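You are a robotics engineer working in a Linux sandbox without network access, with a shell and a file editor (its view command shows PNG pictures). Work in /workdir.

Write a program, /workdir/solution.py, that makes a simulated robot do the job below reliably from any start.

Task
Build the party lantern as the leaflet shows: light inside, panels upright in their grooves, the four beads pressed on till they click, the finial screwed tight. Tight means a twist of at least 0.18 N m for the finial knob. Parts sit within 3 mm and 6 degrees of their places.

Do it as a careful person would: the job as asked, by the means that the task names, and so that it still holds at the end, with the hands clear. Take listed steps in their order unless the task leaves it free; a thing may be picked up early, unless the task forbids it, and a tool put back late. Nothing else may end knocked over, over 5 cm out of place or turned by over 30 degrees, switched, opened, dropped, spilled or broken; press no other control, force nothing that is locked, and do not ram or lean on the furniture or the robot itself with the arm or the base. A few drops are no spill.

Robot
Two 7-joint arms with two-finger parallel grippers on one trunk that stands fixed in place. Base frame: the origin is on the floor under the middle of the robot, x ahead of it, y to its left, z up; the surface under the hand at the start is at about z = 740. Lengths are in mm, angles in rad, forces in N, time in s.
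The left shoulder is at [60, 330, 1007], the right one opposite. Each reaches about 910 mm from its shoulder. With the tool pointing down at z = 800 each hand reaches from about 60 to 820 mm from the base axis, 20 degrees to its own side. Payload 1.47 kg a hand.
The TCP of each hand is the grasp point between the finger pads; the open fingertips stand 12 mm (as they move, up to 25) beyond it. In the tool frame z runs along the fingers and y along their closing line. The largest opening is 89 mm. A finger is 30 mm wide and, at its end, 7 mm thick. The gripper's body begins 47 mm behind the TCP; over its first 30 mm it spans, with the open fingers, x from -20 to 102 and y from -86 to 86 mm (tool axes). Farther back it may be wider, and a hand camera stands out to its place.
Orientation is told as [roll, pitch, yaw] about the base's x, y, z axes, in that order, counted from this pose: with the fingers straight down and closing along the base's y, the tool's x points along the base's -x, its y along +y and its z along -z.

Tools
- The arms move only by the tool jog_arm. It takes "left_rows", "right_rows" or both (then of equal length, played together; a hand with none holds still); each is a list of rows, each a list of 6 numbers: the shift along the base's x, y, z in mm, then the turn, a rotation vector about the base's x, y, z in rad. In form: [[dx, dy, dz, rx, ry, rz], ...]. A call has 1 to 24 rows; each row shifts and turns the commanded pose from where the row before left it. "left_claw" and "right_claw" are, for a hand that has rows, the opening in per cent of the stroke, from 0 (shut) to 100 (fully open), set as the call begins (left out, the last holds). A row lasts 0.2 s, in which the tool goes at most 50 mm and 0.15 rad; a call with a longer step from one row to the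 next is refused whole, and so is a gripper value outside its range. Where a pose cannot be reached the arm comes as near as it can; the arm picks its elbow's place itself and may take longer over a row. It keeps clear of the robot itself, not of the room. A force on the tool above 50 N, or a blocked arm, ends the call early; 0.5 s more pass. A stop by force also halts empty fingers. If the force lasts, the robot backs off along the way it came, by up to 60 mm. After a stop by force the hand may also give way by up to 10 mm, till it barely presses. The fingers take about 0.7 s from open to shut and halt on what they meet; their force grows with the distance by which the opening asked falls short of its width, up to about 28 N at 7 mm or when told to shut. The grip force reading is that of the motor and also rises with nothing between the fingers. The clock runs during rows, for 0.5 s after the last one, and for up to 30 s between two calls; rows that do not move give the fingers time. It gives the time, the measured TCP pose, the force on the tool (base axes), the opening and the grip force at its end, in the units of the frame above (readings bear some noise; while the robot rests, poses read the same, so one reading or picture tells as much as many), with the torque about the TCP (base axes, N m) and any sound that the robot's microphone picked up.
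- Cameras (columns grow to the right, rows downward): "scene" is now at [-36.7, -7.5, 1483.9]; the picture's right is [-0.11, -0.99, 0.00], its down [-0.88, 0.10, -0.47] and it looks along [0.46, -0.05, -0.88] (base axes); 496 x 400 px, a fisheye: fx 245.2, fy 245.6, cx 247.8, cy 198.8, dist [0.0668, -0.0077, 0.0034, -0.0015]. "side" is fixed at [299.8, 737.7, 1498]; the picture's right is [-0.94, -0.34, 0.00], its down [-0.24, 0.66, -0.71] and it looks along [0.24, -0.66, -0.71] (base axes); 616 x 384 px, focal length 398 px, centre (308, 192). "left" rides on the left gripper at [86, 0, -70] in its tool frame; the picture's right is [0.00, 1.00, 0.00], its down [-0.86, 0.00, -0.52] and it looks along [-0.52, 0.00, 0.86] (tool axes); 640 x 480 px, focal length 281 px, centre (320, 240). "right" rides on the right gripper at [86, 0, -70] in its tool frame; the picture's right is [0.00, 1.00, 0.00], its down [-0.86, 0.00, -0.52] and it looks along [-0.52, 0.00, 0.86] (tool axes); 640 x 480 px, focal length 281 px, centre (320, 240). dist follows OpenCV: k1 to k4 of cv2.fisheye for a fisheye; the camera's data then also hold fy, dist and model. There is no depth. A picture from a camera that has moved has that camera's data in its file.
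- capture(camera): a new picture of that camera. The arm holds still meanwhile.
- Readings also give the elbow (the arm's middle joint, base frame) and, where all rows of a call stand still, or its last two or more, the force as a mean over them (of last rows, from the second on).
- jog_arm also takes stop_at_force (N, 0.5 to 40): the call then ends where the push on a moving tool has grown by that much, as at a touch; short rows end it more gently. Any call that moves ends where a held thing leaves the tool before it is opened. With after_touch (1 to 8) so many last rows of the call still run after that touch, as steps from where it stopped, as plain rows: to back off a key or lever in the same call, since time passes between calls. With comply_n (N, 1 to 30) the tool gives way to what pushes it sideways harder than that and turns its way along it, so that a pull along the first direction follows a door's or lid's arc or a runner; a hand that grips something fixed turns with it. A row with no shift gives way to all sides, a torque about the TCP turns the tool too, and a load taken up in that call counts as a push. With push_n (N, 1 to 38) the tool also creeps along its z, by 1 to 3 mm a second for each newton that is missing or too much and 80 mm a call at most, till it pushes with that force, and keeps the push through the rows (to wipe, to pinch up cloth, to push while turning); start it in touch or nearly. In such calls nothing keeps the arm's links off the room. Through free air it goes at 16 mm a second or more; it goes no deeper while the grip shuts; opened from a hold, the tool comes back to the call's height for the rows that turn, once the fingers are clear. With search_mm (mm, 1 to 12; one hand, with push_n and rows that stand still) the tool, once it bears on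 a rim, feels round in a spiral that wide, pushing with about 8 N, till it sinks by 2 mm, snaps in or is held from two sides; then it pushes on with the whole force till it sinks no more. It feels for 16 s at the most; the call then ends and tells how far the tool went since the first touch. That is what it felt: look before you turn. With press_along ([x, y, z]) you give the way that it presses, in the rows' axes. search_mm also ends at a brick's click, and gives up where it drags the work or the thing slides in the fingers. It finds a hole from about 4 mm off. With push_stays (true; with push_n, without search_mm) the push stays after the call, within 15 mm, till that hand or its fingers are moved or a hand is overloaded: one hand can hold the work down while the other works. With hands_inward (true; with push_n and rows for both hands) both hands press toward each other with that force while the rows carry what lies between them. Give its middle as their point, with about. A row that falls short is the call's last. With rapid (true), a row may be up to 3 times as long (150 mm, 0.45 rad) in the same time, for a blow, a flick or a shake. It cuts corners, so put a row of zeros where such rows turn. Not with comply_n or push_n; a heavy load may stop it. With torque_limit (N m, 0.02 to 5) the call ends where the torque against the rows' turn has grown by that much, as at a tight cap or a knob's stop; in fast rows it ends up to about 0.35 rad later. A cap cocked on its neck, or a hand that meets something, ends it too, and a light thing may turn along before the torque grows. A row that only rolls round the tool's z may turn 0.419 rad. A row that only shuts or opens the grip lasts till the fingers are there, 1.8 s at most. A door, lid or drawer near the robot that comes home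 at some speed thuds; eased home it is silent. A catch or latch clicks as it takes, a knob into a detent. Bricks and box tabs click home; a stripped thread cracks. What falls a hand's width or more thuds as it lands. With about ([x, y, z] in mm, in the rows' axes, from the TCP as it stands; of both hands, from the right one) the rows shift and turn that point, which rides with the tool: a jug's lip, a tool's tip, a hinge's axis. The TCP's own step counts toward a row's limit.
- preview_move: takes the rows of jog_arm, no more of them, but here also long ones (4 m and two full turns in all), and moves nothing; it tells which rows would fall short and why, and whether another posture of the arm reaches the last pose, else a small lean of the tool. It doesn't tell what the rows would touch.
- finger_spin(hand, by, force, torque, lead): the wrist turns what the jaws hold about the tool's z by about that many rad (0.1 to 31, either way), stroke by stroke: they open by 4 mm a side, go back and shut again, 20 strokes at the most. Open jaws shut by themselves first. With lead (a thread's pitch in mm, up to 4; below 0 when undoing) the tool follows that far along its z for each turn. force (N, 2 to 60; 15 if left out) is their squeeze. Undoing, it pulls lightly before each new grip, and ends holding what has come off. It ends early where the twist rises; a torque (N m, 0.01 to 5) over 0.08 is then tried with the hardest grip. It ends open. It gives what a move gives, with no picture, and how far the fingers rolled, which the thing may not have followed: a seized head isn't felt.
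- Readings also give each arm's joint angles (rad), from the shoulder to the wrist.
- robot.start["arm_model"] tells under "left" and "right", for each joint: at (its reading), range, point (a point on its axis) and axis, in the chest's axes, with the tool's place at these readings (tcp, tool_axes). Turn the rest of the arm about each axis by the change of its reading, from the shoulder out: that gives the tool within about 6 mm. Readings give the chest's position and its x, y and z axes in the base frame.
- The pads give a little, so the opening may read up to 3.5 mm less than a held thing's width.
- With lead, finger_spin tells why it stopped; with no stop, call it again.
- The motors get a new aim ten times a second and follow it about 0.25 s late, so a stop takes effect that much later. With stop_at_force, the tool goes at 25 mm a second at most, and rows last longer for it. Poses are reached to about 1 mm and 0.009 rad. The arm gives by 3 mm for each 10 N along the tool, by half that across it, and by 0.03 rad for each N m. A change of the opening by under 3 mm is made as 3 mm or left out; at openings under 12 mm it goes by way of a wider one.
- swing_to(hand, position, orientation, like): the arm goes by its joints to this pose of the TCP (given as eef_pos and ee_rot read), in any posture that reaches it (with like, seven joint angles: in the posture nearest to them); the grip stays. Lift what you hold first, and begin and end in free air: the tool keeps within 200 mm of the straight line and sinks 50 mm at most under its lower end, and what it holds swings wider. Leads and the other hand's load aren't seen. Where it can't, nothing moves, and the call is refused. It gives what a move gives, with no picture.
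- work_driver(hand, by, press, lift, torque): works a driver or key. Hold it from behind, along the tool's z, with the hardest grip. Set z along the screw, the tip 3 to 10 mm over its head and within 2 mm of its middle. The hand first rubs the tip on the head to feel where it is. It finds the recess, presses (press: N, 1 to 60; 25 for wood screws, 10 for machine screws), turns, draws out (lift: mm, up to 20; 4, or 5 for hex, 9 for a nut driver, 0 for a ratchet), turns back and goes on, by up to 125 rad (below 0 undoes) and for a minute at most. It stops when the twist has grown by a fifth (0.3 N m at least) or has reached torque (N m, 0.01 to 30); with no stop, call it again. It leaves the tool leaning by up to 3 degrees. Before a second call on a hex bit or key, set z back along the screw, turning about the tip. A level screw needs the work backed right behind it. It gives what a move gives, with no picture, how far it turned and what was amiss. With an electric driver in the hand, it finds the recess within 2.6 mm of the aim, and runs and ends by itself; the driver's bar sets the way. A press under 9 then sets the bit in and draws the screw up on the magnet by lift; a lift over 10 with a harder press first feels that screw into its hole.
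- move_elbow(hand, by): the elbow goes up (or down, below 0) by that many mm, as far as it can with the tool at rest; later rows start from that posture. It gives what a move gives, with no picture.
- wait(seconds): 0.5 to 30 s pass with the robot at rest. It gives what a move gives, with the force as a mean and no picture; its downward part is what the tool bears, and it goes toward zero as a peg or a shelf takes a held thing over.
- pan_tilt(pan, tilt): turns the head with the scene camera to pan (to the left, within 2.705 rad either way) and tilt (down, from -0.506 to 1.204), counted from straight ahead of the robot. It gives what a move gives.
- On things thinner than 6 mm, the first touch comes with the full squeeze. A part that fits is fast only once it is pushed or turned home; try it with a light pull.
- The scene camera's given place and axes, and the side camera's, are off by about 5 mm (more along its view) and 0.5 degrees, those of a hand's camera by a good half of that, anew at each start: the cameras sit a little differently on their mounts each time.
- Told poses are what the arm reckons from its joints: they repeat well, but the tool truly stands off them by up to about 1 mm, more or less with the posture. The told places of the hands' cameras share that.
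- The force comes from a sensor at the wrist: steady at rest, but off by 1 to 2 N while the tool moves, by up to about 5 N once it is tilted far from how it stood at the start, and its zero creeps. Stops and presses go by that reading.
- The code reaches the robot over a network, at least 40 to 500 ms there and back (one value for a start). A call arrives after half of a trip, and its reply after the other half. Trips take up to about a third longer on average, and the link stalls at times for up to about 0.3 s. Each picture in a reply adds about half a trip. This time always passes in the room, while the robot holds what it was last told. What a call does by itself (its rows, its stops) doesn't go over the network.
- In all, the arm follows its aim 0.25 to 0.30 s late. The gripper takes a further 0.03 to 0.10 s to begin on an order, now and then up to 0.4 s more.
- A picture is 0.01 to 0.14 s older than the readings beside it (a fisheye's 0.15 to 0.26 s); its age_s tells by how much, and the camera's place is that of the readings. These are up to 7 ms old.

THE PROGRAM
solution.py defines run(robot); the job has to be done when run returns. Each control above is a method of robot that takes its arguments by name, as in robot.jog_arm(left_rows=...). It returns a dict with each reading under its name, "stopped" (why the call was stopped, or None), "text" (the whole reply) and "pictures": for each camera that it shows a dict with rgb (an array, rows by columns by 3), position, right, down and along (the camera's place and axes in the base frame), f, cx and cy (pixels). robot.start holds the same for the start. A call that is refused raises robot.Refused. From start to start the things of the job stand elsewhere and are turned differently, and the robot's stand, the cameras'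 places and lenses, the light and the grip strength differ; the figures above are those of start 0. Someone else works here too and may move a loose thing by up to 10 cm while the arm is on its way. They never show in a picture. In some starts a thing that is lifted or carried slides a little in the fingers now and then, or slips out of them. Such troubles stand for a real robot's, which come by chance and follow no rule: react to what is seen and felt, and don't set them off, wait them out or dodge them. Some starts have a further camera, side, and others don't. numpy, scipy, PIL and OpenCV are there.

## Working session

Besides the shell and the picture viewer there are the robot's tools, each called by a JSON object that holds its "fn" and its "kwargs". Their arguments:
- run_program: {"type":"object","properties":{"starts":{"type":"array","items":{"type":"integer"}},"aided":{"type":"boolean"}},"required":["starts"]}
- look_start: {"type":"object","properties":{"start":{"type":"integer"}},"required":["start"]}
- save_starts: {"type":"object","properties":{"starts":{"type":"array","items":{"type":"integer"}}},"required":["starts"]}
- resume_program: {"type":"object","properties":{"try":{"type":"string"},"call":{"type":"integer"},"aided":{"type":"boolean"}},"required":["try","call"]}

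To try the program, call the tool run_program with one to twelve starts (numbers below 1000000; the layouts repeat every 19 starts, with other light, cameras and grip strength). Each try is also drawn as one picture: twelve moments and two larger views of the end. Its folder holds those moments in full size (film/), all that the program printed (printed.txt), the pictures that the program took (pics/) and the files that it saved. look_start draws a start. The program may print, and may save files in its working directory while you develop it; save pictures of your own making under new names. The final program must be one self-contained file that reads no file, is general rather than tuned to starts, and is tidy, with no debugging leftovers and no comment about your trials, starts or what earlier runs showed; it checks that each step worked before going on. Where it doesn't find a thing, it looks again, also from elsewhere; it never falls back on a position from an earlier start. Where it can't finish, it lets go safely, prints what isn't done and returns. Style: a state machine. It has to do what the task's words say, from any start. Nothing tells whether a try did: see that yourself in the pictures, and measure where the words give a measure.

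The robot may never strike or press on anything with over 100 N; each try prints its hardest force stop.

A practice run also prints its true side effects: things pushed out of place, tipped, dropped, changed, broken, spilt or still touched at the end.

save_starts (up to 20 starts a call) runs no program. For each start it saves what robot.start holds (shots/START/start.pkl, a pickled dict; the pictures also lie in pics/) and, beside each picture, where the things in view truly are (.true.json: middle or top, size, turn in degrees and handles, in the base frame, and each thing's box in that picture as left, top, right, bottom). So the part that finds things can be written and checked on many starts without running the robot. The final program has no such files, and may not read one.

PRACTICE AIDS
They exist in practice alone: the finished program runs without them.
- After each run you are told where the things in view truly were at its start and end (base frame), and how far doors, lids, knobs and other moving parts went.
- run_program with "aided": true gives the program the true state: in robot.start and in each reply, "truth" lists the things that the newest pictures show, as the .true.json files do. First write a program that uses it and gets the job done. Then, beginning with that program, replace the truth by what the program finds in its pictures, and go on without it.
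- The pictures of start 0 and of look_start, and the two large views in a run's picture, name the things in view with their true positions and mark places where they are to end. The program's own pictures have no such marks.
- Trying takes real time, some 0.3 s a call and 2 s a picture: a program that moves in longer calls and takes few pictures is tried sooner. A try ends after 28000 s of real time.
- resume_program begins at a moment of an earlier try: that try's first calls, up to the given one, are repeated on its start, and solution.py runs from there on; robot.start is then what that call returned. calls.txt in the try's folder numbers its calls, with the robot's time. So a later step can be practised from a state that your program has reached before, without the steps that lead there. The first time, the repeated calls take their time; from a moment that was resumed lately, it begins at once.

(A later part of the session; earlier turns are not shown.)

```bash
cd /workdir && cat src/a_head.py src/c_parts.py
```

```text
"""Builds the party lantern in the order of its leaflet.

The hand cameras find the parts: colour marks give a rough pose, and a fit of the part's
edges gives the exact one.  A state machine (Builder) then takes each part through
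choose, approach, grasp, carry, seat, fasten, release and check.

Lengths are in mm and angles in rad.  A pose is a 4x4 matrix; a part's own frame has
its origin in the middle of its foot and z along its axis.
"""
import functools
import heapq
import math
from collections import Counter, namedtuple

import cv2
import numpy as np
from scipy.spatial import ConvexHull
from scipy.spatial.transform import Rotation

# ------------------------------------------------------------------ poses

X, Y, Z = np.eye(3)
DOWN = np.diag([-1.0, 1.0, -1.0])       # the tool's axes with the fingers straight down
QUARTER, HALF, FULL = math.pi / 2, math.pi, 2 * math.pi


def unit(v):
    return np.asarray(v, float) / (np.linalg.norm(v) + 1e-12)


def turn(vector):
    return cv2.Rodrigues(np.asarray(vector, float))[0]


def turn_of(matrix):
    return Rotation.from_matrix(matrix).as_rotvec()


def pose(position=(0, 0, 0), axes=None):
    result = np.eye(4)
    result[:3, 3] = position
    if axes is not None:
        result[:3, :3] = axes
    return result


def inverse(p):
    return pose(-p[:3, :3].T @ p[:3, 3], p[:3, :3].T)


def apply(p, points):
    return np.asarray(points, float) @ p[:3, :3].T + p[:3, 3]


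def shifted(p, shift):
    return pose(p[:3, 3] + shift, p[:3, :3])


def nudged(p, step, axes=np.eye(3)):
    """The pose shifted by step[:3] and turned about its origin by step[3:6], both in axes."""
    return pose(p[:3, 3] + axes @ step[:3], turn(axes @ step[3:6]) @ p[:3, :3])


def step_between(a, b):
    """The shift and the turn, in the base's axes, that take the pose a to b."""
    return np.r_[b[:3, 3] - a[:3, 3], turn_of(b[:3, :3] @ a[:3, :3].T)]


def gap_between(a, b):
    """How far apart two poses are: a distance and an angle."""
    step = step_between(a, b)
    return np.linalg.norm(step[:3]), np.linalg.norm(step[3:])


def raised(p, height):
    return shifted(p, Z * height)


def upright(position, yaw=0.0):
    return pose(position, turn(Z * yaw))


def yaw_of(p):
    return np.arctan2(p[..., 1, 0] - p[..., 0, 1], p[..., 0, 0] + p[..., 1, 1])


def tilt_of(p):
    return math.acos(np.clip(p[2, 2], -1, 1))


def rotation_onto(a, b):
    """The least turn that takes the direction a to b."""
    return unit(np.cross(a, b)) * math.acos(np.clip(unit(a) @ unit(b), -1, 1))


def wrap(angle, period=FULL):
    return (angle + period / 2) % period - period / 2


def heading(angle):
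    return np.array([math.cos(angle), math.sin(angle), 0.0])


def apart(a, b):
    """The level distance of two poses."""
    return float(np.linalg.norm(a[:2, 3] - b[:2, 3]))


def ramp(value, zero, one):
    return np.clip((value - zero) / (one - zero), 0, 1)


# ------------------------------------------------------------------ the hand

STROKE = 89.0
MOUNT = pose((86.3, 0, -70.2), turn(Y * -0.5438) @ turn(Z * QUARTER))       # the camera's told pose on the tool


def tip_reach(opening):
    """How far the fingertips stand beyond the TCP."""
    return math.sqrt(55.0 ** 2 - (opening / 2 - 9.0) ** 2) - 30.04


def finger_shape():
    """The finger on the tool's +y side, with the middle of its pad's end at the origin."""
    def slab(half, faces, end, radius, back):
        arc = [(half - radius + radius * math.cos(a), end - radius + radius * math.sin(a))
               for a in np.linspace(0, QUARTER, 4)] + [(half, back)]
        return [(side * x, y, z) for x, z in arc for side in (-1, 1) for y in faces]

    shape = Shape(1.0)
    shape.solid(slab(14.8, (0, 3.7), -0.9, 3, -39), "dark", lambda p: p[2] > -35)
    shape.solid(slab(16, (3.7, 7), 0.4, 4, -40), "dark", lambda p: p[2] > -17)
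    shape.solid(box((-8, 8), (7, 12.5), (-40, -9)), "dark", None)
    shape.solid(box((-17, 17), (2, 20), (-58, -41)), "dark", None)
    return shape.finish()


def palm_shape():
    """The gripper's body with its camera and the wrist."""
    shape = Shape(3.0)
    shape.solid(box((-22, 22), (-52, 52), (-47,)) + box((-37, 37), (-52, 52), (-150,)), "white", None)
    shape.solid(box((-57, -30), (-17, 17), (-125, -80)), "dark", None)
    shape.solid(box((72, 105), (-14, 14), (-100, -78)) + box((90, 96), (-14, 14), (-65,)), "dark", None)
    shape.solid(box((72,), (-8, 8), (-100, -85)) + box((37,), (-8, 8), (-132, -115)), "dark", None)
    shape.solid(turned([(42, -150), (48, -290)], sides=8), "white", None)
    return shape.finish()


FINGER, PALM = finger_shape(), palm_shape()
LINK = Shape(3.0).solid(box((-16, 16), (2, 20), (-44,)) + box((-16, 16), (45,), (-60, -85))
                        + box((-16, 16), (8,), (-85,)), "dark", None).finish()
CUFF = Shape(20.0).solid(box((-29, 29), (-52, 52), (-60, -46.5)), "white", None).finish()     # the palm's edge, in view
FOREARM = Shape(8.0).solid(turned([(55, -45), (55, 350)], sides=8), "white", None).finish()


def finger_poses(tool, opening):
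    return [tool @ upright((0, side * opening / 2, tip_reach(opening)), QUARTER * (1 - side))
            for side in (1, -1)]


def hand_bodies(tool, opening):
    """The two fingers, then the rest of the hand, as (shape, pose) pairs."""
    fingers = finger_poses(tool, opening)
    return [(shape, at) for shape in (FINGER, LINK) for at in fingers] + [(PALM, tool)]


@functools.lru_cache(maxsize=None)
def hand_shapes(opening):
    """The fingers as one shape and the rest of the hand as another, in the tool's frame."""
    bodies = hand_bodies(np.eye(4), opening)
    return joined(bodies[:2]), joined(bodies[2:])


# ------------------------------------------------------------------ the kit

TABLE, MAT = 740.0, 749.0               # levels
PLATE, ROD_TOP = 20.0, 146.0            # heights in the lantern's base
RODS = [(55.0 * i, 55.0 * j) for i, j in CORNERS]


def base_shape():
    shape = Shape(3.0).solid(square(75, 0) + square(75, PLATE), "brown", None)
    shape.rim(square(75, PLATE)[::-1], Z, "brown")
    for rod in RODS:
        shape.solid(turned([(2.5, PLATE), (2.5, ROD_TOP - 2), (1.2, ROD_TOP)], rod, 12), "gold",
                    lambda p: p[2] > PLATE + 5)
        shape.rim(square(10.3, PLATE, rod), Z, "brown")
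    return shape.solid(turned([(23.9, PLATE), (23.9, PLATE + 5.6)]), "gold").finish()


def light_shape():
    shape = Shape(2.0).solid(turned([(19, 0), (19, 28), (18.3, 28.7), (16.5, 29)]), "white")
    shape.rim(circle(16.1, 29), Z, "white")
    flame = turned([(3.3, 32.3), (4.1, 34.8), (3.5, 39.3), (0.6, 46.3)], sides=12)
    return shape.solid(flame, "gold", lambda p: p[2] > 32.8).finish()


def post_shape():
    shape = Shape(2.0).solid(square(6, 0) + square(6, 110), "red", None)
    for i, j in CORNERS:
        shape.solid(box((2.7 * i, 10 * i), (2.7 * j, 10 * j), (0, 110)), "red",
                    lambda p: abs(p[:2]).max() > 6.5 and 0 < p[2] < 110)
    quarter = np.array([(10, 10), (10, 2.7), (6, 2.7), (6, -2.7), (10, -2.7)], float)
    outline = np.vstack([quarter @ turn(Z * k * QUARTER)[:2, :2] for k in range(4)])
    shape.rim(np.c_[outline, np.full(20, 110)], Z, "gleam").rim(circle(3.05, 110, sides=12), Z, "gleam")
    for k in range(4):
        side = upright((0, 0, 0), k * QUARTER)
        for left in (-10, 2.7):
            face = apply(side, [(10, left, 0), (10, left, 110), (10, left + 7.3, 110), (10, left + 7.3, 0)])
            shape.rim(face, side[:3, 0], "red", lambda p: p[2] < 0.1)
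    return shape.rim(np.c_[outline[::-1], np.zeros(20)], -Z, "gleam").finish()


def panel_shape():
    shape = Shape(1.0).solid(box((-48, 48), (-2, 2), (0, 101)), "gold", lambda p: p[2] < 101 or abs(p[0]) < 48)
    top = [(48 * i, 2 * j, 101) for i, j in CORNERS[::-1]]
    return shape.rim(top, Z, "gleam", lambda p: abs(p[0]) > 47.9).finish()


def frame_shape():
    shape = Shape(3.0)
    for side in (1, -1):
        shape.solid(box((35.3 * side, 72 * side), (-72, 72), (0, 12)), "brown", None)
        shape.solid(box((-35.3, 35.3), (35.3 * side, 72 * side), (0, 12)), "brown", None)
    shape.rim(square(71.9, 12)[::-1], Z, "brown").rim(square(35.3, 12), Z, "brown")
    for rod in RODS:
        shape.rim(circle(3.5, 12, rod, 12), Z, "brown")
    return shape.finish()


def bead_shape():
    return Shape(1.5).solid(turned([(9, 0), (9, 15), (6.4, 18.6), (2.5, 20.8)]), "gold").finish()


def large_roof_shape():
    shape = Shape(2.5)
    shape.solid(square(66, 33) + square(66, 36.6) + square(38, 45), "green", None)
    shape.solid(square(38, 45) + square(18, 56), "green", None)
    shape.rim(square(66, 36.6)[::-1], Z, "green", lambda p: abs(p[:2]).min() < 62)
    shape.solid(square(18, 56) + square(18, 76), "red", lambda p: p[2] > 59)
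    shape.solid(square(5, 76) + square(5, 90) + square(3, 96), "red", lambda p: 77 < p[2] < 95.9)
    shape.solid(turned([(2.5, 96), (2.5, 109), (1.8, 110)], sides=12), "gold", lambda p: p[2] > 97)
    shape.solid(square(32, 0) + square(39.5, 7.5) + square(39.5, 33), "red", None)
    return shape.finish()


def small_roof_shape():
    shape = Shape(2.0).solid(square(40, 0) + square(40, 2.7) + square(11, 12), "green", None)
    shape.rim(square(40, 2.7)[::-1], Z, "green", lambda p: abs(p[:2]).min() < 36)
    shape.solid(square(11, 12) + square(11, 26), "red", lambda p: p[2] > 15)
    return shape.rim(square(5.5, 26), Z, "red").finish()


def finial_shape():
    shape = Shape(1.5)
    shape.solid(turned([(10.4, 0), (12.9, 3.2), (12.9, 13.4), (9.6, 16.7), (6.3, 19)]), "gold", lambda p: p[2] < 18.9)
    shape.solid(turned([(6.3, 19), (8.3, 23.9), (5.7, 30.1), (0.6, 35)]), "gold", lambda p: p[2] > 19.1)
    return shape.finish()


def marks(tone, points, weight=1.0):
    """Points at which a thing shows the tone or, with a weight below 0, doesn't."""
    return [(*point, TONES.index(tone), weight) for point in points]


def border(half, z, along):
    """Points on the sides of a square."""
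    return [p for t in along for p in ((half, t, z), (-half, t, z), (t, half, z), (t, -half, z))]


def column(heights, x=0.0, y=0.0):
    return [(x, y, z) for z in heights]


def lying(radius, middle, axis=Y):
    """The pose of a part that lies on its side."""
    return pose(Z * radius, turn(axis * QUARTER)) @ pose(-Z * middle)


class Kind:
    """A sort of thing.

    period is the turn about its axis after which it looks the same (0 if it is round).
    Its marks within core of the middle show however it is turned.  rests are the poses
    in which it can stand or lie, each with the headings that differ.
    """

    def __init__(self, name, shape, period, core, signs, count=1, side=None, headings=None):
        self.name, self.shape, self.period, self.core, self.count = name, shape, period, core, count
        self.marks = np.array(signs, float)
        if headings is None:
            headings = np.arange(0, period or 0.1, QUARTER / 12)
        self.rests = [(np.eye(4), headings)]
        self.flip = pose(Z * shape.hulls[0][:, 2].max(), turn(Y * HALF))     # turns its body end for end
        if side is not None:
            self.rests.append((side, np.arange(0, FULL, FULL / (48 if period else 12))))

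    def ways_to_lie(self, middle):
        """Poses with its middle at this point: upright, and on its side, level or slanting."""
        turns = [turn(Z * yaw) @ turn(Y * tilt) for tilt in (1.15, QUARTER, 2.0) for yaw in np.arange(16) * FULL / 16]
        return [pose(middle, axes) @ pose(-self.shape.middle) for axes in [np.eye(3), *turns]]

    def twins(self, at):
        """The poses that look the same as this one."""
        if not self.period and tilt_of(at) > 0.1:
            at = self.nearest(at, pose(axes=turn(rotation_onto(Z, at[:3, 2]))
                                       @ turn(Z * math.atan2(at[1, 2], at[0, 2]))))
        ends = [at, at @ self.flip] if self is POST and tilt_of(at) > 1 else [at]
        return [end @ upright((0, 0, 0), yaw) for end in ends
                for yaw in np.arange(0, FULL - 0.01, self.period or FULL / 24)]

    def nearest(self, at, like):
        """Of the poses that look the same as at, the one that is turned most like the other."""
        yaw = yaw_of(inverse(at) @ like)
        return at @ upright((0, 0, 0), yaw - wrap(yaw, self.period) if self.period else yaw)


BASE = Kind("base", base_shape(), QUARTER, 70,
            marks("brown", circle(66, PLATE, sides=8) + border(69, PLATE, (-68, -35, 35)))
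            + marks("gold", circle(23, 25, sides=6) + [(*rod, z) for rod in RODS for z in (60, 100, 138)])
            + marks("brown", border(86, PLATE, (-60, 0, 60)), -0.4))
LIGHT = Kind("light", light_shape(), 0, 15,
             marks("white", circle(14, 21, sides=6) + circle(12, 10, sides=6)) + marks("gold", column((35, 38)), 3)
             + marks("white", circle(32, 22, sides=8), -0.85), side=lying(19, 15))
POST = Kind("post", post_shape(), QUARTER, 10,
            marks("red", column((6, 25, 45, 55, 65, 85)) + square(7, 109) + square(7, 4))
            + marks("red", circle(20, 108, sides=8), -0.5), count=4, side=lying(10, 55))
PANEL = Kind("panel", panel_shape(), HALF, 5,
             marks("gold", [(x, 0, 99) for x in range(-44, 45, 11)] + column((40, 60, 80), 45)
                   + column((40, 60, 80), -45)) + marks("gold", [(-58, 0, 99), (58, 0, 99)], -1), count=4)
FRAME = Kind("top frame", frame_shape(), QUARTER, 62,
             marks("brown", circle(61, 12, sides=8) + border(67, 12, (-66, -35, 35)) + border(41, 12, (-40, 0)))
             + marks("brown", border(82, 12, (-60, 0, 60)) + square(20, 12), -0.7))
BEAD = Kind("bead", bead_shape(), 0, 12,
            marks("gold", circle(6, 11, sides=6) + column((4, 17))) + marks("gold", circle(19, 10, sides=10), -0.7),
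            count=4, side=lying(9, 10))
LARGE_ROOF = Kind("large roof", large_roof_shape(), QUARTER, 60,
                  marks("green", border(59, 38, (-45, 0, 45)) + border(42, 44, (0,))) + marks("red", square(11, 75))
                  + marks("green", border(76, 36, (-55, 0, 55)), -0.7))
SMALL_ROOF = Kind("small roof", small_roof_shape(), QUARTER, 36,
                  marks("green", border(33, 4, (-22, 0, 22))) + marks("red", square(7, 24))
                  + marks("green", border(50, 3, (-32, 0, 32)), -0.7))
FINIAL = Kind("finial", finial_shape(), 0, 12,
              marks("gold", circle(10, 8, sides=6) + column((3, 14, 22, 26, 29)))
              + marks("gold", circle(24, 8, sides=10), -0.5), side=lying(12.9, 8))
KNOBS = (BEAD, FINIAL)      # these two may be taken for each other
LONG = (POST, PANEL)        # these two may slide far in the fingers, or swing there

# The posts stand on a row of pins on the mat and the panels in a row of racks beside them.
# The mat's frame has its origin under the first pin.
MAT_MIDDLE, MAT_HALF, MAT_CORNER = np.array([90.0, -155.0]), np.array([159.5, 379.0]), 18.0
STORED = ([(POST, upright((60.0 * k, 0, 0))) for k in range(4)]
          + [(PANEL, upright((60.0 * k, 130, 0), QUARTER)) for k in range(4)])
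HOLDERS = {POST: Shape().solid(square(2, 0) + square(2, 26), "dark", None).finish(),
           PANEL: Shape().solid(box((-49, 49), (-11, 11), (0, 19)), "dark", None).finish()}
STORE = Kind("rows of posts and panels", joined((kind.shape, at) for kind, at in STORED), FULL, 10,
             [(*apply(at, mark[:3]), *mark[3:]) for kind, at in STORED for mark in kind.marks],
             headings=np.arange(-0.6, 0.61, 0.025))
LEAFLET = Kind("leaflet", Shape(5.0).solid(box((-8, 180), (-220, 220), (0,)) + box((-8,), (-220, 220), (15,))
                                           + box((152, 180), (-220, 220), (272,)), "paper", None).finish(), FULL, 30,
               marks("paper", [(x, y, 10 + 1.56 * x) for x in (4, 20, 50) for y in np.linspace(-195, 195, 9)])
               + marks("paper", [(-16, y, 0) for y in np.linspace(-195, 195, 14)]
                       + [(x, y, 10 + 1.56 * x) for x in (4, 20) for y in (-235, 235)], -1),
               headings=np.arange(-0.6, 0.61, 0.04))


# The steps of the leaflet, each with the part's place in the base's frame, and for each
# kind the heights above its place at which it passes a rim; the first has to be met exactly.
Step = namedtuple("Step", "kind place")
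FRAME_FOOT, ROOF_FOOT = 122.0, 126.5
STEPS = ([Step(LIGHT, upright(Z * PLATE))]
         + [Step(POST, upright((*rod, FRAME_FOOT - 110))) for rod in RODS]
         + [Step(PANEL, upright(55 * heading(k * QUARTER) + Z * PLATE, (k + 1) * QUARTER)) for k in range(4)]
         + [Step(FRAME, upright(Z * FRAME_FOOT))]
         + [Step(BEAD, upright((*rod, FRAME_FOOT + 12.7))) for rod in RODS]
         + [Step(LARGE_ROOF, upright(Z * ROOF_FOOT)), Step(SMALL_ROOF, upright(Z * (ROOF_FOOT + 76))),
            Step(FINIAL, upright(Z * (ROOF_FOOT + 102)))])
RIMS = {LIGHT: (5.6,), POST: (134, 8), PANEL: (102, 126), FRAME: (24,), BEAD: (11, 6), LARGE_ROOF: (7.5,),
        SMALL_ROOF: (34, 20, 14), FINIAL: (8,)}

# How a part is taken: the fingers close along its y to this width, on one of the points
# touches (the best first), which lies bite behind their tips.
Grip = namedtuple("Grip", "width bite touches")
GRIPS = {LIGHT: Grip(38, 11, [(0, 0, 20)]),
         POST: Grip(20, 16, [(0, 0, z) for z in (91, 73, 55)]),
         PANEL: Grip(4, 18, [(x, 0, z) for z in (70, 86) for x in (0, -20, 20)]),
         FRAME: Grip(36.7, 6, [(0, -53.65, 7)]),
         BEAD: Grip(18, 7, [(0, 0, 9.5)]),
         LARGE_ROOF: Grip(36, 9, [(0, 0, 68)]),
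         SMALL_ROOF: Grip(22, 6.5, [(0, 0, 21)]),
         FINIAL: Grip(25.8, 7.5, [(0, 0, 10)])}
```

```bash
cd /workdir && cat src/b_shape.py src/e_arm.py src/g_plan.py
```

```text
# ------------------------------------------------------------------ shapes

TONES = ("red", "green", "gold", "brown", "white", "paper", "dark", "gleam")
CORNERS = ((1, 1), (-1, 1), (-1, -1), (1, -1))


def box(x, y, z):
    return [(i, j, k) for i in x for j in y for k in z]


def square(half, z, centre=(0, 0)):
    return [(centre[0] + i * half, centre[1] + j * half, z) for i, j in CORNERS]


def circle(radius, z, centre=(0, 0), sides=24):
    return [(centre[0] + radius * math.cos(a), centre[1] + radius * math.sin(a), z)
            for a in np.arange(sides) * FULL / sides]


def turned(profile, centre=(0, 0), sides=24):
    return [point for radius, z in profile for point in circle(radius, z, centre, sides)]


def spaced(a, b, spacing):
    count = max(1, round(np.linalg.norm(b - a) / spacing))
    return a + (np.arange(count)[:, None] + 0.5) / count * (b - a)


class Shape:
    """Convex solids, and sample points on those of their edges that a picture can show."""

    def __init__(self, spacing=2.0):
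        self.spacing = spacing
        self.hulls, self.planes, self.tones = [], [], []
        self.edges = np.zeros((0, 14))      # point, tangent, two face normals, tone, is a rim
        self.wire = np.zeros((0, 3))        # points on all edges, for clearances

    def edge(self, a, b, first, second, tone, rim, keep):
        rest = np.r_[unit(b - a), first, second, TONES.index(tone), rim]
        rows = [np.r_[point, rest] for point in spaced(a, b, self.spacing) if keep(point)]
        self.edges = np.vstack([self.edges, *rows])

    def solid(self, points, tone, keep=lambda point: True):
        """Adds the convex hull of the points; keep(point) tells which of its edges show."""
        hull = ConvexHull(np.asarray(points, float))
        self.hulls.append(hull.points[hull.vertices])
        self.planes.append(np.unique(hull.equations.round(5), axis=0))
        self.tones.append(tone)
        wire = [self.wire, self.hulls[-1]]
        for face, others in enumerate(hull.neighbors):
            for corner, other in enumerate(others):
                first, second = hull.equations[face, :3], hull.equations[other, :3]
                if other > face and first @ second < 0.99999:
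                    a, b = hull.points[np.delete(hull.simplices[face], corner)]
                    wire.append(spaced(a, b, 2 * self.spacing))
                    if keep:
                        self.edge(a, b, first, second, tone, False, keep)
        self.wire = np.vstack(wire)
        return self

    def rim(self, loop, face, tone, keep=lambda point: True):
        """Adds the rim of a face: anticlockwise about its normal for a hole, else clockwise."""
        loop = np.asarray(loop, float)
        for a, b in zip(loop, np.roll(loop, -1, axis=0)):
            self.edge(a, b, face, unit(np.cross(face, b - a)), tone, True, keep)
        return self

    def add(self, other, at):
        axes = at[:3, :3]
        self.hulls += [apply(at, hull) for hull in other.hulls]
        for planes in other.planes:
            normals = planes[:, :3] @ axes.T
            self.planes.append(np.c_[normals, planes[:, 3] - normals @ at[:3, 3]])
        self.tones += other.tones
        vectors = (other.edges[:, 3:12].reshape(-1, 3) @ axes.T).reshape(-1, 9)
        self.edges = np.vstack([self.edges, np.c_[apply(at, other.edges[:, :3]), vectors, other.edges[:, 12:]]])
        self.wire = np.vstack([self.wire, apply(at, other.wire)])
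        return self

    def finish(self):
        corners = np.vstack(self.hulls)
        self.corners = corners[ConvexHull(corners).vertices]
        self.low, self.high = corners.min(0), corners.max(0)
        self.middle = (self.low + self.high) / 2
        self.balls = [(h.mean(0), np.linalg.norm(h - h.mean(0), axis=1).max()) for h in self.hulls]
        self.wire = self.wire[np.unique(np.round(self.wire / 2), axis=0, return_index=True)[1]]
        return self

    def hides(self, eye, points):
        """Which of the points lie behind this shape as seen from the eye (own frame)."""
        hidden = np.zeros(len(points), bool)
        rays = points - eye
        squares = (rays * rays).sum(1)
        for planes, (centre, radius) in zip(self.planes, self.balls):
            along = np.clip(rays @ (centre - eye) / squares, 0, 1)
            near = np.linalg.norm(eye + along[:, None] * rays - centre, axis=1) < radius
            near = np.flatnonzero(near & ~hidden)
            if len(near):
                rate = rays[near] @ planes[:, :3].T
                rate[np.abs(rate) < 1e-9] = 1e-9
                hit = -(planes[:, :3] @ eye + planes[:, 3]) / rate
                enter = np.where(rate < 0, hit, 0).max(1)
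                leave = np.where(rate > 0, hit, 1).min(1)
                hidden[near] = enter < leave
        return hidden

    def distance(self, points, limit):
        """How near the points (own frame) come at the least, up to limit; below 0 inside."""
        points = points[((points > self.low - limit) & (points < self.high + limit)).all(1)]
        if not len(points):
            return limit
        return min(limit, min((points @ p[:, :3].T + p[:, 3]).max(1).min() for p in self.planes))


def joined(bodies):
    """One shape made of (shape, pose) pairs."""
    whole = Shape()
    for shape, at in bodies:
        whole.add(shape, at)
    return whole.finish()


def clearance(shape, at, other, there, limit):
    """The room between two shapes, up to limit."""
    to_other = inverse(there) @ at
    corners = apply(to_other, shape.corners)
    if (corners.min(0) > other.high + limit).any() or (corners.max(0) < other.low - limit).any():
        return limit
    return min(other.distance(apply(to_other, shape.wire), limit),
               shape.distance(apply(inverse(to_other), other.wire), limit))


# ------------------------------------------------------------------ the arms

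class Trouble(Exception):
    """Something did not go as planned."""


def camera_of(shot):
    left, _, right = np.linalg.svd(np.c_[shot["right"], shot["down"], shot["along"]])
    return pose(shot["position"], left @ right)


def lean_of(tool):
    """The turn that takes straight down to the tool's z."""
    return rotation_onto(-Z, tool[:3, 2])


class Arm:
    """One arm with its gripper and camera.  tool is the measured pose and aim the commanded one."""

    WRIST, OFFSET, UPPER, LOWER = 247.0, 76.0, 298.0, 351.0     # lengths of its links
    FOLDED, SPAN = 145.0, 644.0                                 # from the shoulder to the forearm's end
    EASY = (0.05, -0.72, -0.44, 2.23, -0.28, 1.58)              # its joints when parked, but for the last
    PACE, SPIN = 45.0, 0.14                                     # the longest row
    GRAIN = np.array([0.55] * 3 + [0.006] * 3)                  # how nearly a pose can be reached

    def __init__(self, robot, side):
        self.robot, self.side, self.sign = robot, side, 1 if side == "left" else -1
        self.shoulder = np.array([60.0, 330.0 * self.sign, 1007.0])
        self.load, self.clicked = [], False     # load: the held shape, with its pose in the tool's frame
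        self.mount = MOUNT
        told = camera_of(robot.start["pictures"][side]) @ inverse(MOUNT)
        self.offset = told[:3, 3] - robot.start[f"{side}_eef_pos"]      # from the readings to the camera's places
        self.read(robot.start)
        self.aim = self.tool

    def read(self, reply):
        axes = Rotation.from_euler("xyz", reply[f"{self.side}_ee_rot"]).as_matrix() @ DOWN
        self.tool = pose(reply[f"{self.side}_eef_pos"] + self.offset, axes)
        self.opening = float(reply[f"{self.side}_opening"])
        self.force = np.array(reply[f"{self.side}_wrist_force"], float)
        self.torque = np.array(reply[f"{self.side}_ft_torque"], float)
        first, *_, last = self.sign * np.array(reply[f"{self.side}_joint angles"])
        self.twist = last + wrap(self.twist_of(self.tool) - last)
        self.wound = abs(first + self.bearing(self.tool)) > 1.6     # the shoulder creeps round from move to move
        self.stopped, self.text = reply.get("stopped"), reply.get("text", "")
        self.listen(reply)

    def listen(self, reply):
        self.clicked |= any(sound in str(reply.get("heard")) for sound in ("snap", "click"))

    def picture(self, shot):
        return Picture(shot, camera_of(shot) @ inverse(MOUNT), self.mount, self.opening)

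    def look(self):
        reply = self.robot.capture(camera=self.side)
        picture = self.picture(reply["pictures"][self.side])
        self.listen(reply)
        self.offset = self.offset + 0.2 * np.clip(picture.tool[:3, 3] - self.tool[:3, 3], -0.5, 0.5)
        self.tool = picture.tool
        return picture

    # ---- what the arm can reach

    def pivot(self, tool):
        """Where the forearm ends, counted from the shoulder."""
        axis = tool[:3, 2]
        wrist = tool[:3, 3] - self.WRIST * axis - self.shoulder
        return wrist - self.OFFSET * unit(wrist - (wrist @ axis) * axis)

    def span(self, tool):
        return float(np.linalg.norm(self.pivot(tool)))

    def forearm(self, tool):
        """The forearm's pose, with the elbow up."""
        pivot = self.pivot(tool)
        span = np.linalg.norm(pivot)
        bend = math.acos(np.clip((span ** 2 + self.LOWER ** 2 - self.UPPER ** 2) / (2 * span * self.LOWER), -1, 1))
        along = turn(unit(np.cross(-pivot, Z)) * bend) @ -pivot
        return pose(self.shoulder + pivot, turn(rotation_onto(Z, along)))

    def bearing(self, tool):
        x, y, _ = tool[:3, 3] - self.WRIST * tool[:3, 2] - self.shoulder
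        return math.atan2(y, x)

    def twist_of(self, tool):
        """The roll of the wrist, 0 with the camera away from the shoulder; it ends short of a half turn."""
        return wrap(yaw_of(tool[:3, :3] @ DOWN) - self.bearing(tool) - HALF)

    def posed(self, position, twist, lean=np.zeros(3)):
        yaw = twist + HALF + self.bearing(pose(position, turn(lean) @ DOWN))
        return pose(position, turn(lean) @ turn(Z * yaw) @ DOWN)

    def parking(self):
        """A pose out of the way."""
        return self.posed(np.array([300.0, 500.0 * self.sign, 1090.0]), np.clip(self.twist, -2, 2))

    def within_reach(self, tool):
        """The pose, drawn in toward the shoulder as far as need be."""
        for _ in range(100):
            if self.span(tool) <= self.SPAN:
                break
            tool = shifted(tool, -4 * heading(self.bearing(tool)))
        return tool

    def strain(self, tool):
        """How awkward a pose is; infinite if it is out of reach."""
        span, twist = self.span(tool), self.twist_of(tool)
        if not self.FOLDED < span <= self.SPAN:
            return math.inf
        return float(2 * ramp(span, 590, self.SPAN) ** 2 + 2 * ramp(span, 220, 100) + 4 * ramp(abs(twist), 2.0, 3.0)
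                     + 0.15 * abs(twist - self.twist) + 3 * np.linalg.norm(lean_of(tool))
                     + 8 * ramp(-self.sign * tool[1, 3], 80, 480))

    def sweep(self, start, goal, twist, count=None):
        """Poses from start, where the wrist has this twist, to goal, without rolling through its stop."""
        first = np.r_[start[:3, 3], twist + wrap(self.twist_of(start) - twist), lean_of(start)]
        change = np.r_[goal[:3, 3], self.twist_of(goal), lean_of(goal)] - first
        if count is None:
            roll = change[3] + wrap(self.bearing(goal) - self.bearing(start))
            angle = np.linalg.norm(np.r_[roll, change[4:]])
            count = math.ceil(max(np.linalg.norm(change[:3]) / self.PACE, angle / self.SPIN, 0.9) * 1.1)
        return [self.posed(v[:3], v[3], v[4:]) for v in first + np.arange(1, count + 1)[:, None] / count * change]

    def can_follow(self, way):
        rows = [step_between(a, b).tolist() for a, b in zip([self.aim, *way], way)]
        return "fall short" not in self.robot.preview_move(**{f"{self.side}_rows": rows})["text"]

    # ---- moving

    def jog(self, rows, opening=None, **options):
        if opening is not None:
            options[f"{self.side}_claw"] = min(100.0, 100.0 * opening / STROKE)
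        self.read(self.robot.jog_arm(**{f"{self.side}_rows": [list(map(float, row)) for row in rows]}, **options))
        for row in rows:
            self.aim = nudged(self.aim, row)
        off = step_between(self.aim, self.tool)
        self.aim = nudged(self.aim, off * (np.abs(off) > 3 * self.GRAIN))
        if self.stopped or "push_n" in options:
            self.aim = self.tool

    def follow(self, way, opening=None, **options):
        """Takes the tool through the poses; a repeated pose is a pause.  Gives whether it was stopped."""
        rows = []
        for a, b in zip([self.aim, *way], way):
            step = step_between(a, b)
            count = math.ceil(max(np.linalg.norm(step[:3]) / 49, np.linalg.norm(step[3:]) / 0.148, 0.9))
            rows += [step / count] * count
        for first in range(0, len(rows), 24):
            self.jog(rows[first:first + 24], opening, **options)
            if self.stopped:
                return True
        return False

    def move(self, way, opening=None):
        """Follows a way through free air and makes sure of its last pose."""
        for part in (way, way[-1:]):
            if self.follow(part, opening):
                raise Trouble(f"the {self.side} arm was stopped: {self.stopped}")
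            distance, angle = gap_between(self.tool, way[-1])
            if distance < 2.5 and angle < 0.02:
                return
        if distance > 6 or angle > 0.06:
            raise Trouble(f"the {self.side} arm fell short of its pose")

    def swing_to_parking(self):
        """Goes to the parking pose by the joints, which undoes what they have crept."""
        goal = self.parking()
        self.read(self.robot.swing_to(hand=self.side, position=goal[:3, 3].tolist(),
                                      orientation=[0.0, 0.0, float(yaw_of(goal[:3, :3] @ DOWN))],
                                      like=[*self.EASY, float(self.sign * self.twist_of(goal) + 0.33)]))
        self.aim = self.tool

    def rise(self, opening=None):
        """Lifts the hand off the work."""
        goal = self.within_reach(raised(self.aim, 55))
        self.follow([raised(self.aim, 15), goal], opening)
        if gap_between(self.tool, goal)[0] > 4:         # a push leaves the aim deeper than the tool
            self.follow([goal])

    def settle(self, held, goal, slack):
        """Trims the tool's pose till the held part is at the goal."""
        for _ in range(4):
            error = step_between(self.tool @ held, goal)
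            error *= np.abs(error) > self.GRAIN * (1, 1, 3, 1, 1, 1) * slack
            if not error.any():
                return
            self.follow([nudged(self.aim @ held, error) @ inverse(held)])

    def lower(self, depth, force, careful=()):
        """Goes straight down till it touches, slowly at the end and around the careful depths."""
        depths, done = [], 0.0
        while done < depth:
            ahead = min(d - done for d in (*careful, depth) if d + 4 > done)
            done = min(depth, done + np.clip(ahead - 6, 2, 40))
            depths.append(done)
        return self.follow([raised(self.aim, -d) for d in depths], stop_at_force=force)

    def creep(self, depth, force):
        """Goes straight down till it touches, so slowly that it hardly presses harder than that."""
        return self.follow([raised(self.aim, -d) for d in np.arange(1, max(depth, 1) + 1)], stop_at_force=force)

    def press(self, force, seconds, **options):
        """Pushes straight down with this force."""
        self.jog(np.zeros((round(seconds / 0.2), 6)), push_n=force, press_along=[0, 0, -1], **options)

    def set_fingers(self, opening):
        self.jog(np.zeros((1, 6)), opening)

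    def spin(self, angle, **options):
        self.read(self.robot.finger_spin(hand=self.side, by=angle, **options))
        self.aim = self.tool


# ------------------------------------------------------------------ planning

GAP = 14.0          # how much wider than a part the fingers open
HOVER = 8.0         # a part is lined up this far above the lantern's top

Hold = namedtuple("Hold", "cost lean tool")         # tool is the tool's pose in the part's frame
End = namedtuple("End", "cost part lift")           # a part's pose, left or reached by a straight lift
Plan = namedtuple("Plan", "arm seen hold pick put seats")       # seen: the part's pose when it was planned


@functools.lru_cache(maxsize=None)
def holds_of(kind):
    """The ways to hold a kind of part; the first has the tool on the part's axis."""
    grip, holds = GRIPS[kind], []
    fingers, rest = hand_shapes(round(grip.width + 3))
    for lean in np.radians([0, 10, 20, 30] + [45, 60, 70, 80, 90] * (len(kind.rests) > 1)):
        pads = [(edge, bite) for edge in (0, 4, 8) for bite in (grip.bite, 5)]
        if not lean:
            pads = [(edge, grip.bite) for edge in ((0,) if kind.period else (0, -8, 8))]
        for side in (1, -1) if lean else (1,):
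            axes = turn(Y * side * lean) @ DOWN
            for touch in np.array(grip.touches, float):
                for edge, bite in pads:
                    tool = pose(touch + axes @ (side * edge, 0, bite - tip_reach(grip.width)), axes)
                    cost = 0.05 * abs(edge) + 0.1 * (grip.bite - bite) + np.abs(touch - grip.touches[0]) @ (0.02, 0, 0.25)
                    if (clearance(fingers, tool, kind.shape, np.eye(4), 2) > 0.7
                            and clearance(rest, tool, kind.shape, np.eye(4), 5) > 3):
                        holds.append(Hold(cost, lean, tool))
    return holds


class Planner:
    """Chooses an arm and a hold for a part, and ways through the air."""

    def __init__(self, scene, arms):
        self.scene, self.arms, self.working = scene, arms, None

    def hand_over_to(self, arm):
        """Makes this the working arm, once the other one is out of the way."""
        for other in self.arms:
            if other is not arm:
                self.park(other)
        if arm.wound and not arm.load:
            self.park(arm)
        self.working = arm

    def park(self, arm):
        if apart(arm.tool, arm.parking()) > 20 or arm.wound:
            self.working = arm
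            if arm.follow(self.route(arm, arm.parking(), arm.opening)):
                raise Trouble(f"the {arm.side} arm was stopped: {arm.stopped}")
            arm.swing_to_parking()

    def obstacles(self, without=None):
        return Obstacles(self.scene.bodies(without))

    def crowding(self, arm, tool, width, obstacles):
        """How cramped the hand is on its way straight down to this pose; infinite if it has no room."""
        fingers, rest = hand_shapes(round(width + GAP))
        if (self.scene.headroom(hand_shapes(round(width))[0], tool, 1.5) < 0.6
                or self.scene.headroom(fingers, tool, 1.5) < 0.6 or self.scene.headroom(rest, tool, 3) < 6):
            return math.inf
        way = [raised(tool, height) for height in (0, 15, 35, 70)]
        near = obstacles.room([(fingers, at) for at in way], 7)
        if near < 0.6:
            return math.inf
        far = obstacles.room([(rest, at) for at in way] + [(FOREARM, arm.forearm(tool))], 15)
        return math.inf if far < 4 else float(3 * ramp(near, 7, 0) + 3 * ramp(far, 15, 3))

    @staticmethod
    def ranked(arm, hold, ends):
        """The ends that the arm reaches with this hold, the easiest first, as (cost, end)."""
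        costs = [(end.cost + arm.strain(end.part @ hold.tool), end) for end in ends
                 if arm.span(raised(end.part, end.lift) @ hold.tool) <= arm.SPAN]
        return sorted((item for item in costs if item[0] < math.inf), key=lambda item: item[0])

    def easiest(self, arm, hold, ranked, width, obstacles, banned):
        best = (math.inf, None)
        for cost, end in ranked:
            tool = end.part @ hold.tool
            if cost >= best[0]:
                break
            if not any(other is arm and np.less(gap_between(tool, at), (40, 0.2)).all() for other, at in banned):
                best = min(best, (cost + self.crowding(arm, tool, width, obstacles), end), key=lambda item: item[0])
        return best

    def transfer(self, thing, holds, puts, seats):
        """The easiest plan that takes the thing to one of puts(hold), or None."""
        kind, obstacles, queue, banned = thing.kind, self.obstacles(thing), [], list(thing.failed)
        top, width = apply(thing.pose, kind.shape.corners)[:, 2].max(), GRIPS[kind].width
        fingers = hand_shapes(round(width + GAP))[0]
        skews = (0.0, 0.2, -0.2, 0.4, -0.4) if kind in KNOBS and tilt_of(thing.pose) > 1 else (0.0,)    # the fingers square it
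        twins = [(8 * abs(skew) + 20 * twin[2, 1] ** 2, upright(thing.middle, skew) @ shifted(twin, -thing.middle))
                 for twin in kind.twins(thing.pose) if abs(twin[2, 1]) < 0.6 for skew in skews]
        for hold in holds:
            picks = [End(cost, twin, max(45.0, top + 20 - apply(twin @ hold.tool, fingers.corners)[:, 2].min()))
                     for cost, twin in twins if (twin @ hold.tool)[2, 2] < -0.4]
            for arm in self.arms:
                ends = [self.ranked(arm, hold, picks)]
                ends.append(self.ranked(arm, hold, puts(hold)) if ends[0] else [])
                if all(ends):
                    own = hold._replace(cost=hold.cost + 0.5 * (arm is not self.working))
                    queue.append((own.cost + ends[0][0][0] + ends[1][0][0], len(queue), arm, own, ends, None))
        heapq.heapify(queue)
        while queue and len(banned) < 20:
            cost, order, arm, hold, ends, plan = heapq.heappop(queue)
            if plan is None:
                pick = self.easiest(arm, hold, ends[0], width, obstacles, banned)
                put = self.easiest(arm, hold, ends[1], width, obstacles, banned) if pick[1] else pick
                if put[1]:
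                    plan = Plan(arm, thing.pose, hold, pick[1], put[1], seats)
                    heapq.heappush(queue, (hold.cost + pick[0] + put[0], order, arm, hold, ends, plan))
                continue
            self.hand_over_to(arm)
            beyond = self.beyond_reach(plan)
            note("plan", kind.name, arm.side, cost, "lean", math.degrees(hold.lean), hold.cost, plan.pick.part @ hold.tool, plan.put.part @ hold.tool, "ok" if beyond is None else "no")  #dev
            if beyond is None:
                return plan
            banned.append((arm, beyond))
            queue = [item[:5] + (None,) for item in queue] + [(cost, order, arm, hold, ends, None)]
            heapq.heapify(queue)
        return None

    @staticmethod
    def beyond_reach(plan):
        """Asks the robot; gives the first of the plan's two tool poses that it can't reach."""
        arm, way = plan.arm, []
        at, twist = arm.aim, arm.twist
        for end in (plan.pick, plan.put):
            tool = end.part @ plan.hold.tool
            hover = raised(tool, end.lift)
            level = max(at[2, 3], hover[2, 3])
            sweep = arm.sweep(raised(at, level - at[2, 3]), raised(hover, level - hover[2, 3]), twist, 6)
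            way += [*map(arm.within_reach, sweep), hover, tool, hover]
            if not arm.can_follow(way):
                return tool
            at, twist = hover, arm.twist_of(hover)
        return None

    def free_spots(self, thing, most=5):
        """Roomy places on the mat, well apart from each other, each with a cost for being near the table's edge."""
        scene, obstacles = self.scene, self.obstacles(thing)
        spots = grid(apply(scene.mat, (*MAT_MIDDLE, 0)), 400, 25.0)
        room = -scene.beyond_mat(spots) + 10
        for low, high in zip(obstacles.lows, obstacles.highs):
            outside = np.maximum(low - spots, spots - high)[:, :2].clip(0)
            room = np.minimum(room, np.linalg.norm(outside, axis=1))
        costs = 2 * ramp(apply(inverse(scene.mat), spots)[:, 0], MAT_MIDDLE[0], MAT_MIDDLE[0] - MAT_HALF[0])
        worth = np.minimum(room, 90) - 0.03 * np.linalg.norm(spots - thing.middle, axis=1) - 15 * costs
        chosen = []
        for index in np.argsort(-worth):
            if (len(chosen) < most and room[index] > thing.kind.shape.high[0] + 20
                    and all(np.linalg.norm(spots[index] - spot) > 70 for _, spot in chosen)):
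                chosen.append((costs[index], spots[index]))
        return chosen

    def set_downs(self, kind, hold, spots, poses):
        """Ends that leave the part on one of the spots, turned as one of the poses; both come with costs."""
        fingers, ends = hand_shapes(round(GRIPS[kind].width))[0], []
        for cost, at in poses:
            foot = apply(at, kind.shape.corners)[:, 2].min()
            drop = max(0.0, foot + 1.5 - apply(at @ hold.tool, fingers.corners)[:, 2].min())
            if drop < 5 and (at @ hold.tool)[2, 2] < -0.4:
                ends += [End(cost + risk + 0.3 * drop, upright(spot + Z * (drop - foot), yaw) @ at, 40.0)
                         for risk, spot in spots for yaw in np.arange(0, FULL, FULL / 12)]
        return ends

    def to_lantern(self, thing, place):
        kind, scene = thing.kind, self.scene
        lift = scene.lantern.high[2] + HOVER - place[2, 3]
        ends = [End(0.0, twin, lift) for twin in kind.twins(scene.base @ place)]
        holds = [hold for hold in holds_of(kind) if hold.lean < (0.8 if kind is POST else 0.55)]
        return self.transfer(thing, holds[:1] if kind is FINIAL else holds, lambda hold: ends, True)

    def to_its_foot(self, thing):
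        """Stands the part on a free spot; a squat one rights itself from a slant."""
        kind, spots = thing.kind, self.free_spots(thing)
        slants = (0.0,) if kind.period else (0.0, 0.17, -0.17, 0.32, -0.32, 0.47, -0.47)
        poses = [(5 * abs(slant), pose(axes=turn(Y * slant))) for slant in slants]
        return self.transfer(thing, holds_of(kind), lambda hold: self.set_downs(kind, hold, spots, poses), False)

    def to_a_better_place(self, thing):
        """Lays the part on a free spot as it lies now, but turned another way."""
        kind, spots = thing.kind, self.free_spots(thing)
        poses = [(0.0, pose(axes=turn(Y * side * QUARTER))) for side in (1, -1)]
        return self.transfer(thing, holds_of(kind), lambda hold: self.set_downs(kind, hold, spots, poses), False)

    def pull(self):
        """An arm and a shift of the lantern that bring its top well into reach, or None if there is no need."""
        scene, others = self.scene, Obstacles(self.scene.bodies()[1:])
        top = raised(scene.base @ STEPS[-1].place, 2 * HOVER) @ holds_of(FINIAL)[0].tool
        arm = min(self.arms, key=lambda arm: arm.span(top))
        if arm.span(top) < arm.SPAN - 10:
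            return None
        ways = [-heading(arm.bearing(top) + skew) for skew in (0, 0.4, -0.4, 0.8, -0.8)]
        shifts = [way * next((d for d in range(10, 150, 5) if arm.span(shifted(top, way * d)) < arm.SPAN - 24), 150)
                  for way in ways]
        return arm, min(shifts, key=lambda shift: np.linalg.norm(shift)
                        - 4 * others.room([(scene.lantern, shifted(scene.base, shift))], 10))

    def tips_at(self, point):
        """An arm and a pose with its shut fingertips at the point, as upright as the reach allows."""
        options = []
        for arm in self.arms:
            outward = unit((point - arm.shoulder) * (1, 1, 0))
            for lean in (np.cross(outward, Z) * angle for angle in np.radians([0, 5, 10, 15, 20, 30])):
                tool = arm.posed(point + turn(lean) @ Z * tip_reach(0), np.clip(arm.twist, -2, 2), lean)
                options.append((arm.strain(tool) + 25 * np.linalg.norm(lean) + (arm is not self.working), arm, tool))
        return min(options, key=lambda option: option[0])[1:]

    def route(self, arm, goal, opening):
        """A way up, across and down to the goal; a long one passes higher than the lantern's top."""
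        other = next(other for other in self.arms if other is not arm)
        obstacles = Obstacles(self.scene.bodies() + [(PALM, other.tool), (FOREARM, other.forearm(other.tool))])
        carried = [*arm.load, *((shape, np.eye(4)) for shape in hand_shapes(round(opening)))]
        start = arm.aim
        floor = MAT + (self.scene.lantern.high[2] if apart(start, goal) > 130 else 15)
        wanted = 18 if apart(start, goal) > 20 or gap_between(start, goal)[1] > 0.3 else 4

        def room(tool):
            bodies = [(shape, tool @ at) for shape, at in carried]
            above = min(apply(at, shape.corners)[:, 2].min() for shape, at in bodies) - floor
            return above if above < wanted else obstacles.room(bodies + [(FOREARM, arm.forearm(tool))], 20)

        for level in np.arange(max(start[2, 3], goal[2, 3]), 1250, 20):
            first, last = (raised(at, level - at[2, 3]) for at in (start, goal))
            across = [arm.within_reach(at) for at in [first, *arm.sweep(first, last, arm.twist)]]
            if all(room(at) >= wanted for at in across[::-1]):
                rises, sinks = (int(level - at[2, 3] > 3) for at in (start, goal))
                return across[:1] * (2 * rises) + across[1:] + across[-1:] * sinks + [goal]
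        raise Trouble(f"the {arm.side} arm has no free way")

    def view(self, arm, point, height, twist):
        """A pose from which the arm's camera sees the point well, at least this high above it."""
        tool = arm.posed(point + Z * height, twist)
        obstacles, hand = self.obstacles(), hand_shapes(round(STROKE))
        for extra in range(0, 300, 15):
            at = arm.within_reach(shifted(tool, Z * extra + tool[:3, 0] * (0.45 * (height + extra) - 55)))
            if obstacles.room([(shape, at) for shape in hand], 25) >= 25:
                break
        return at
```

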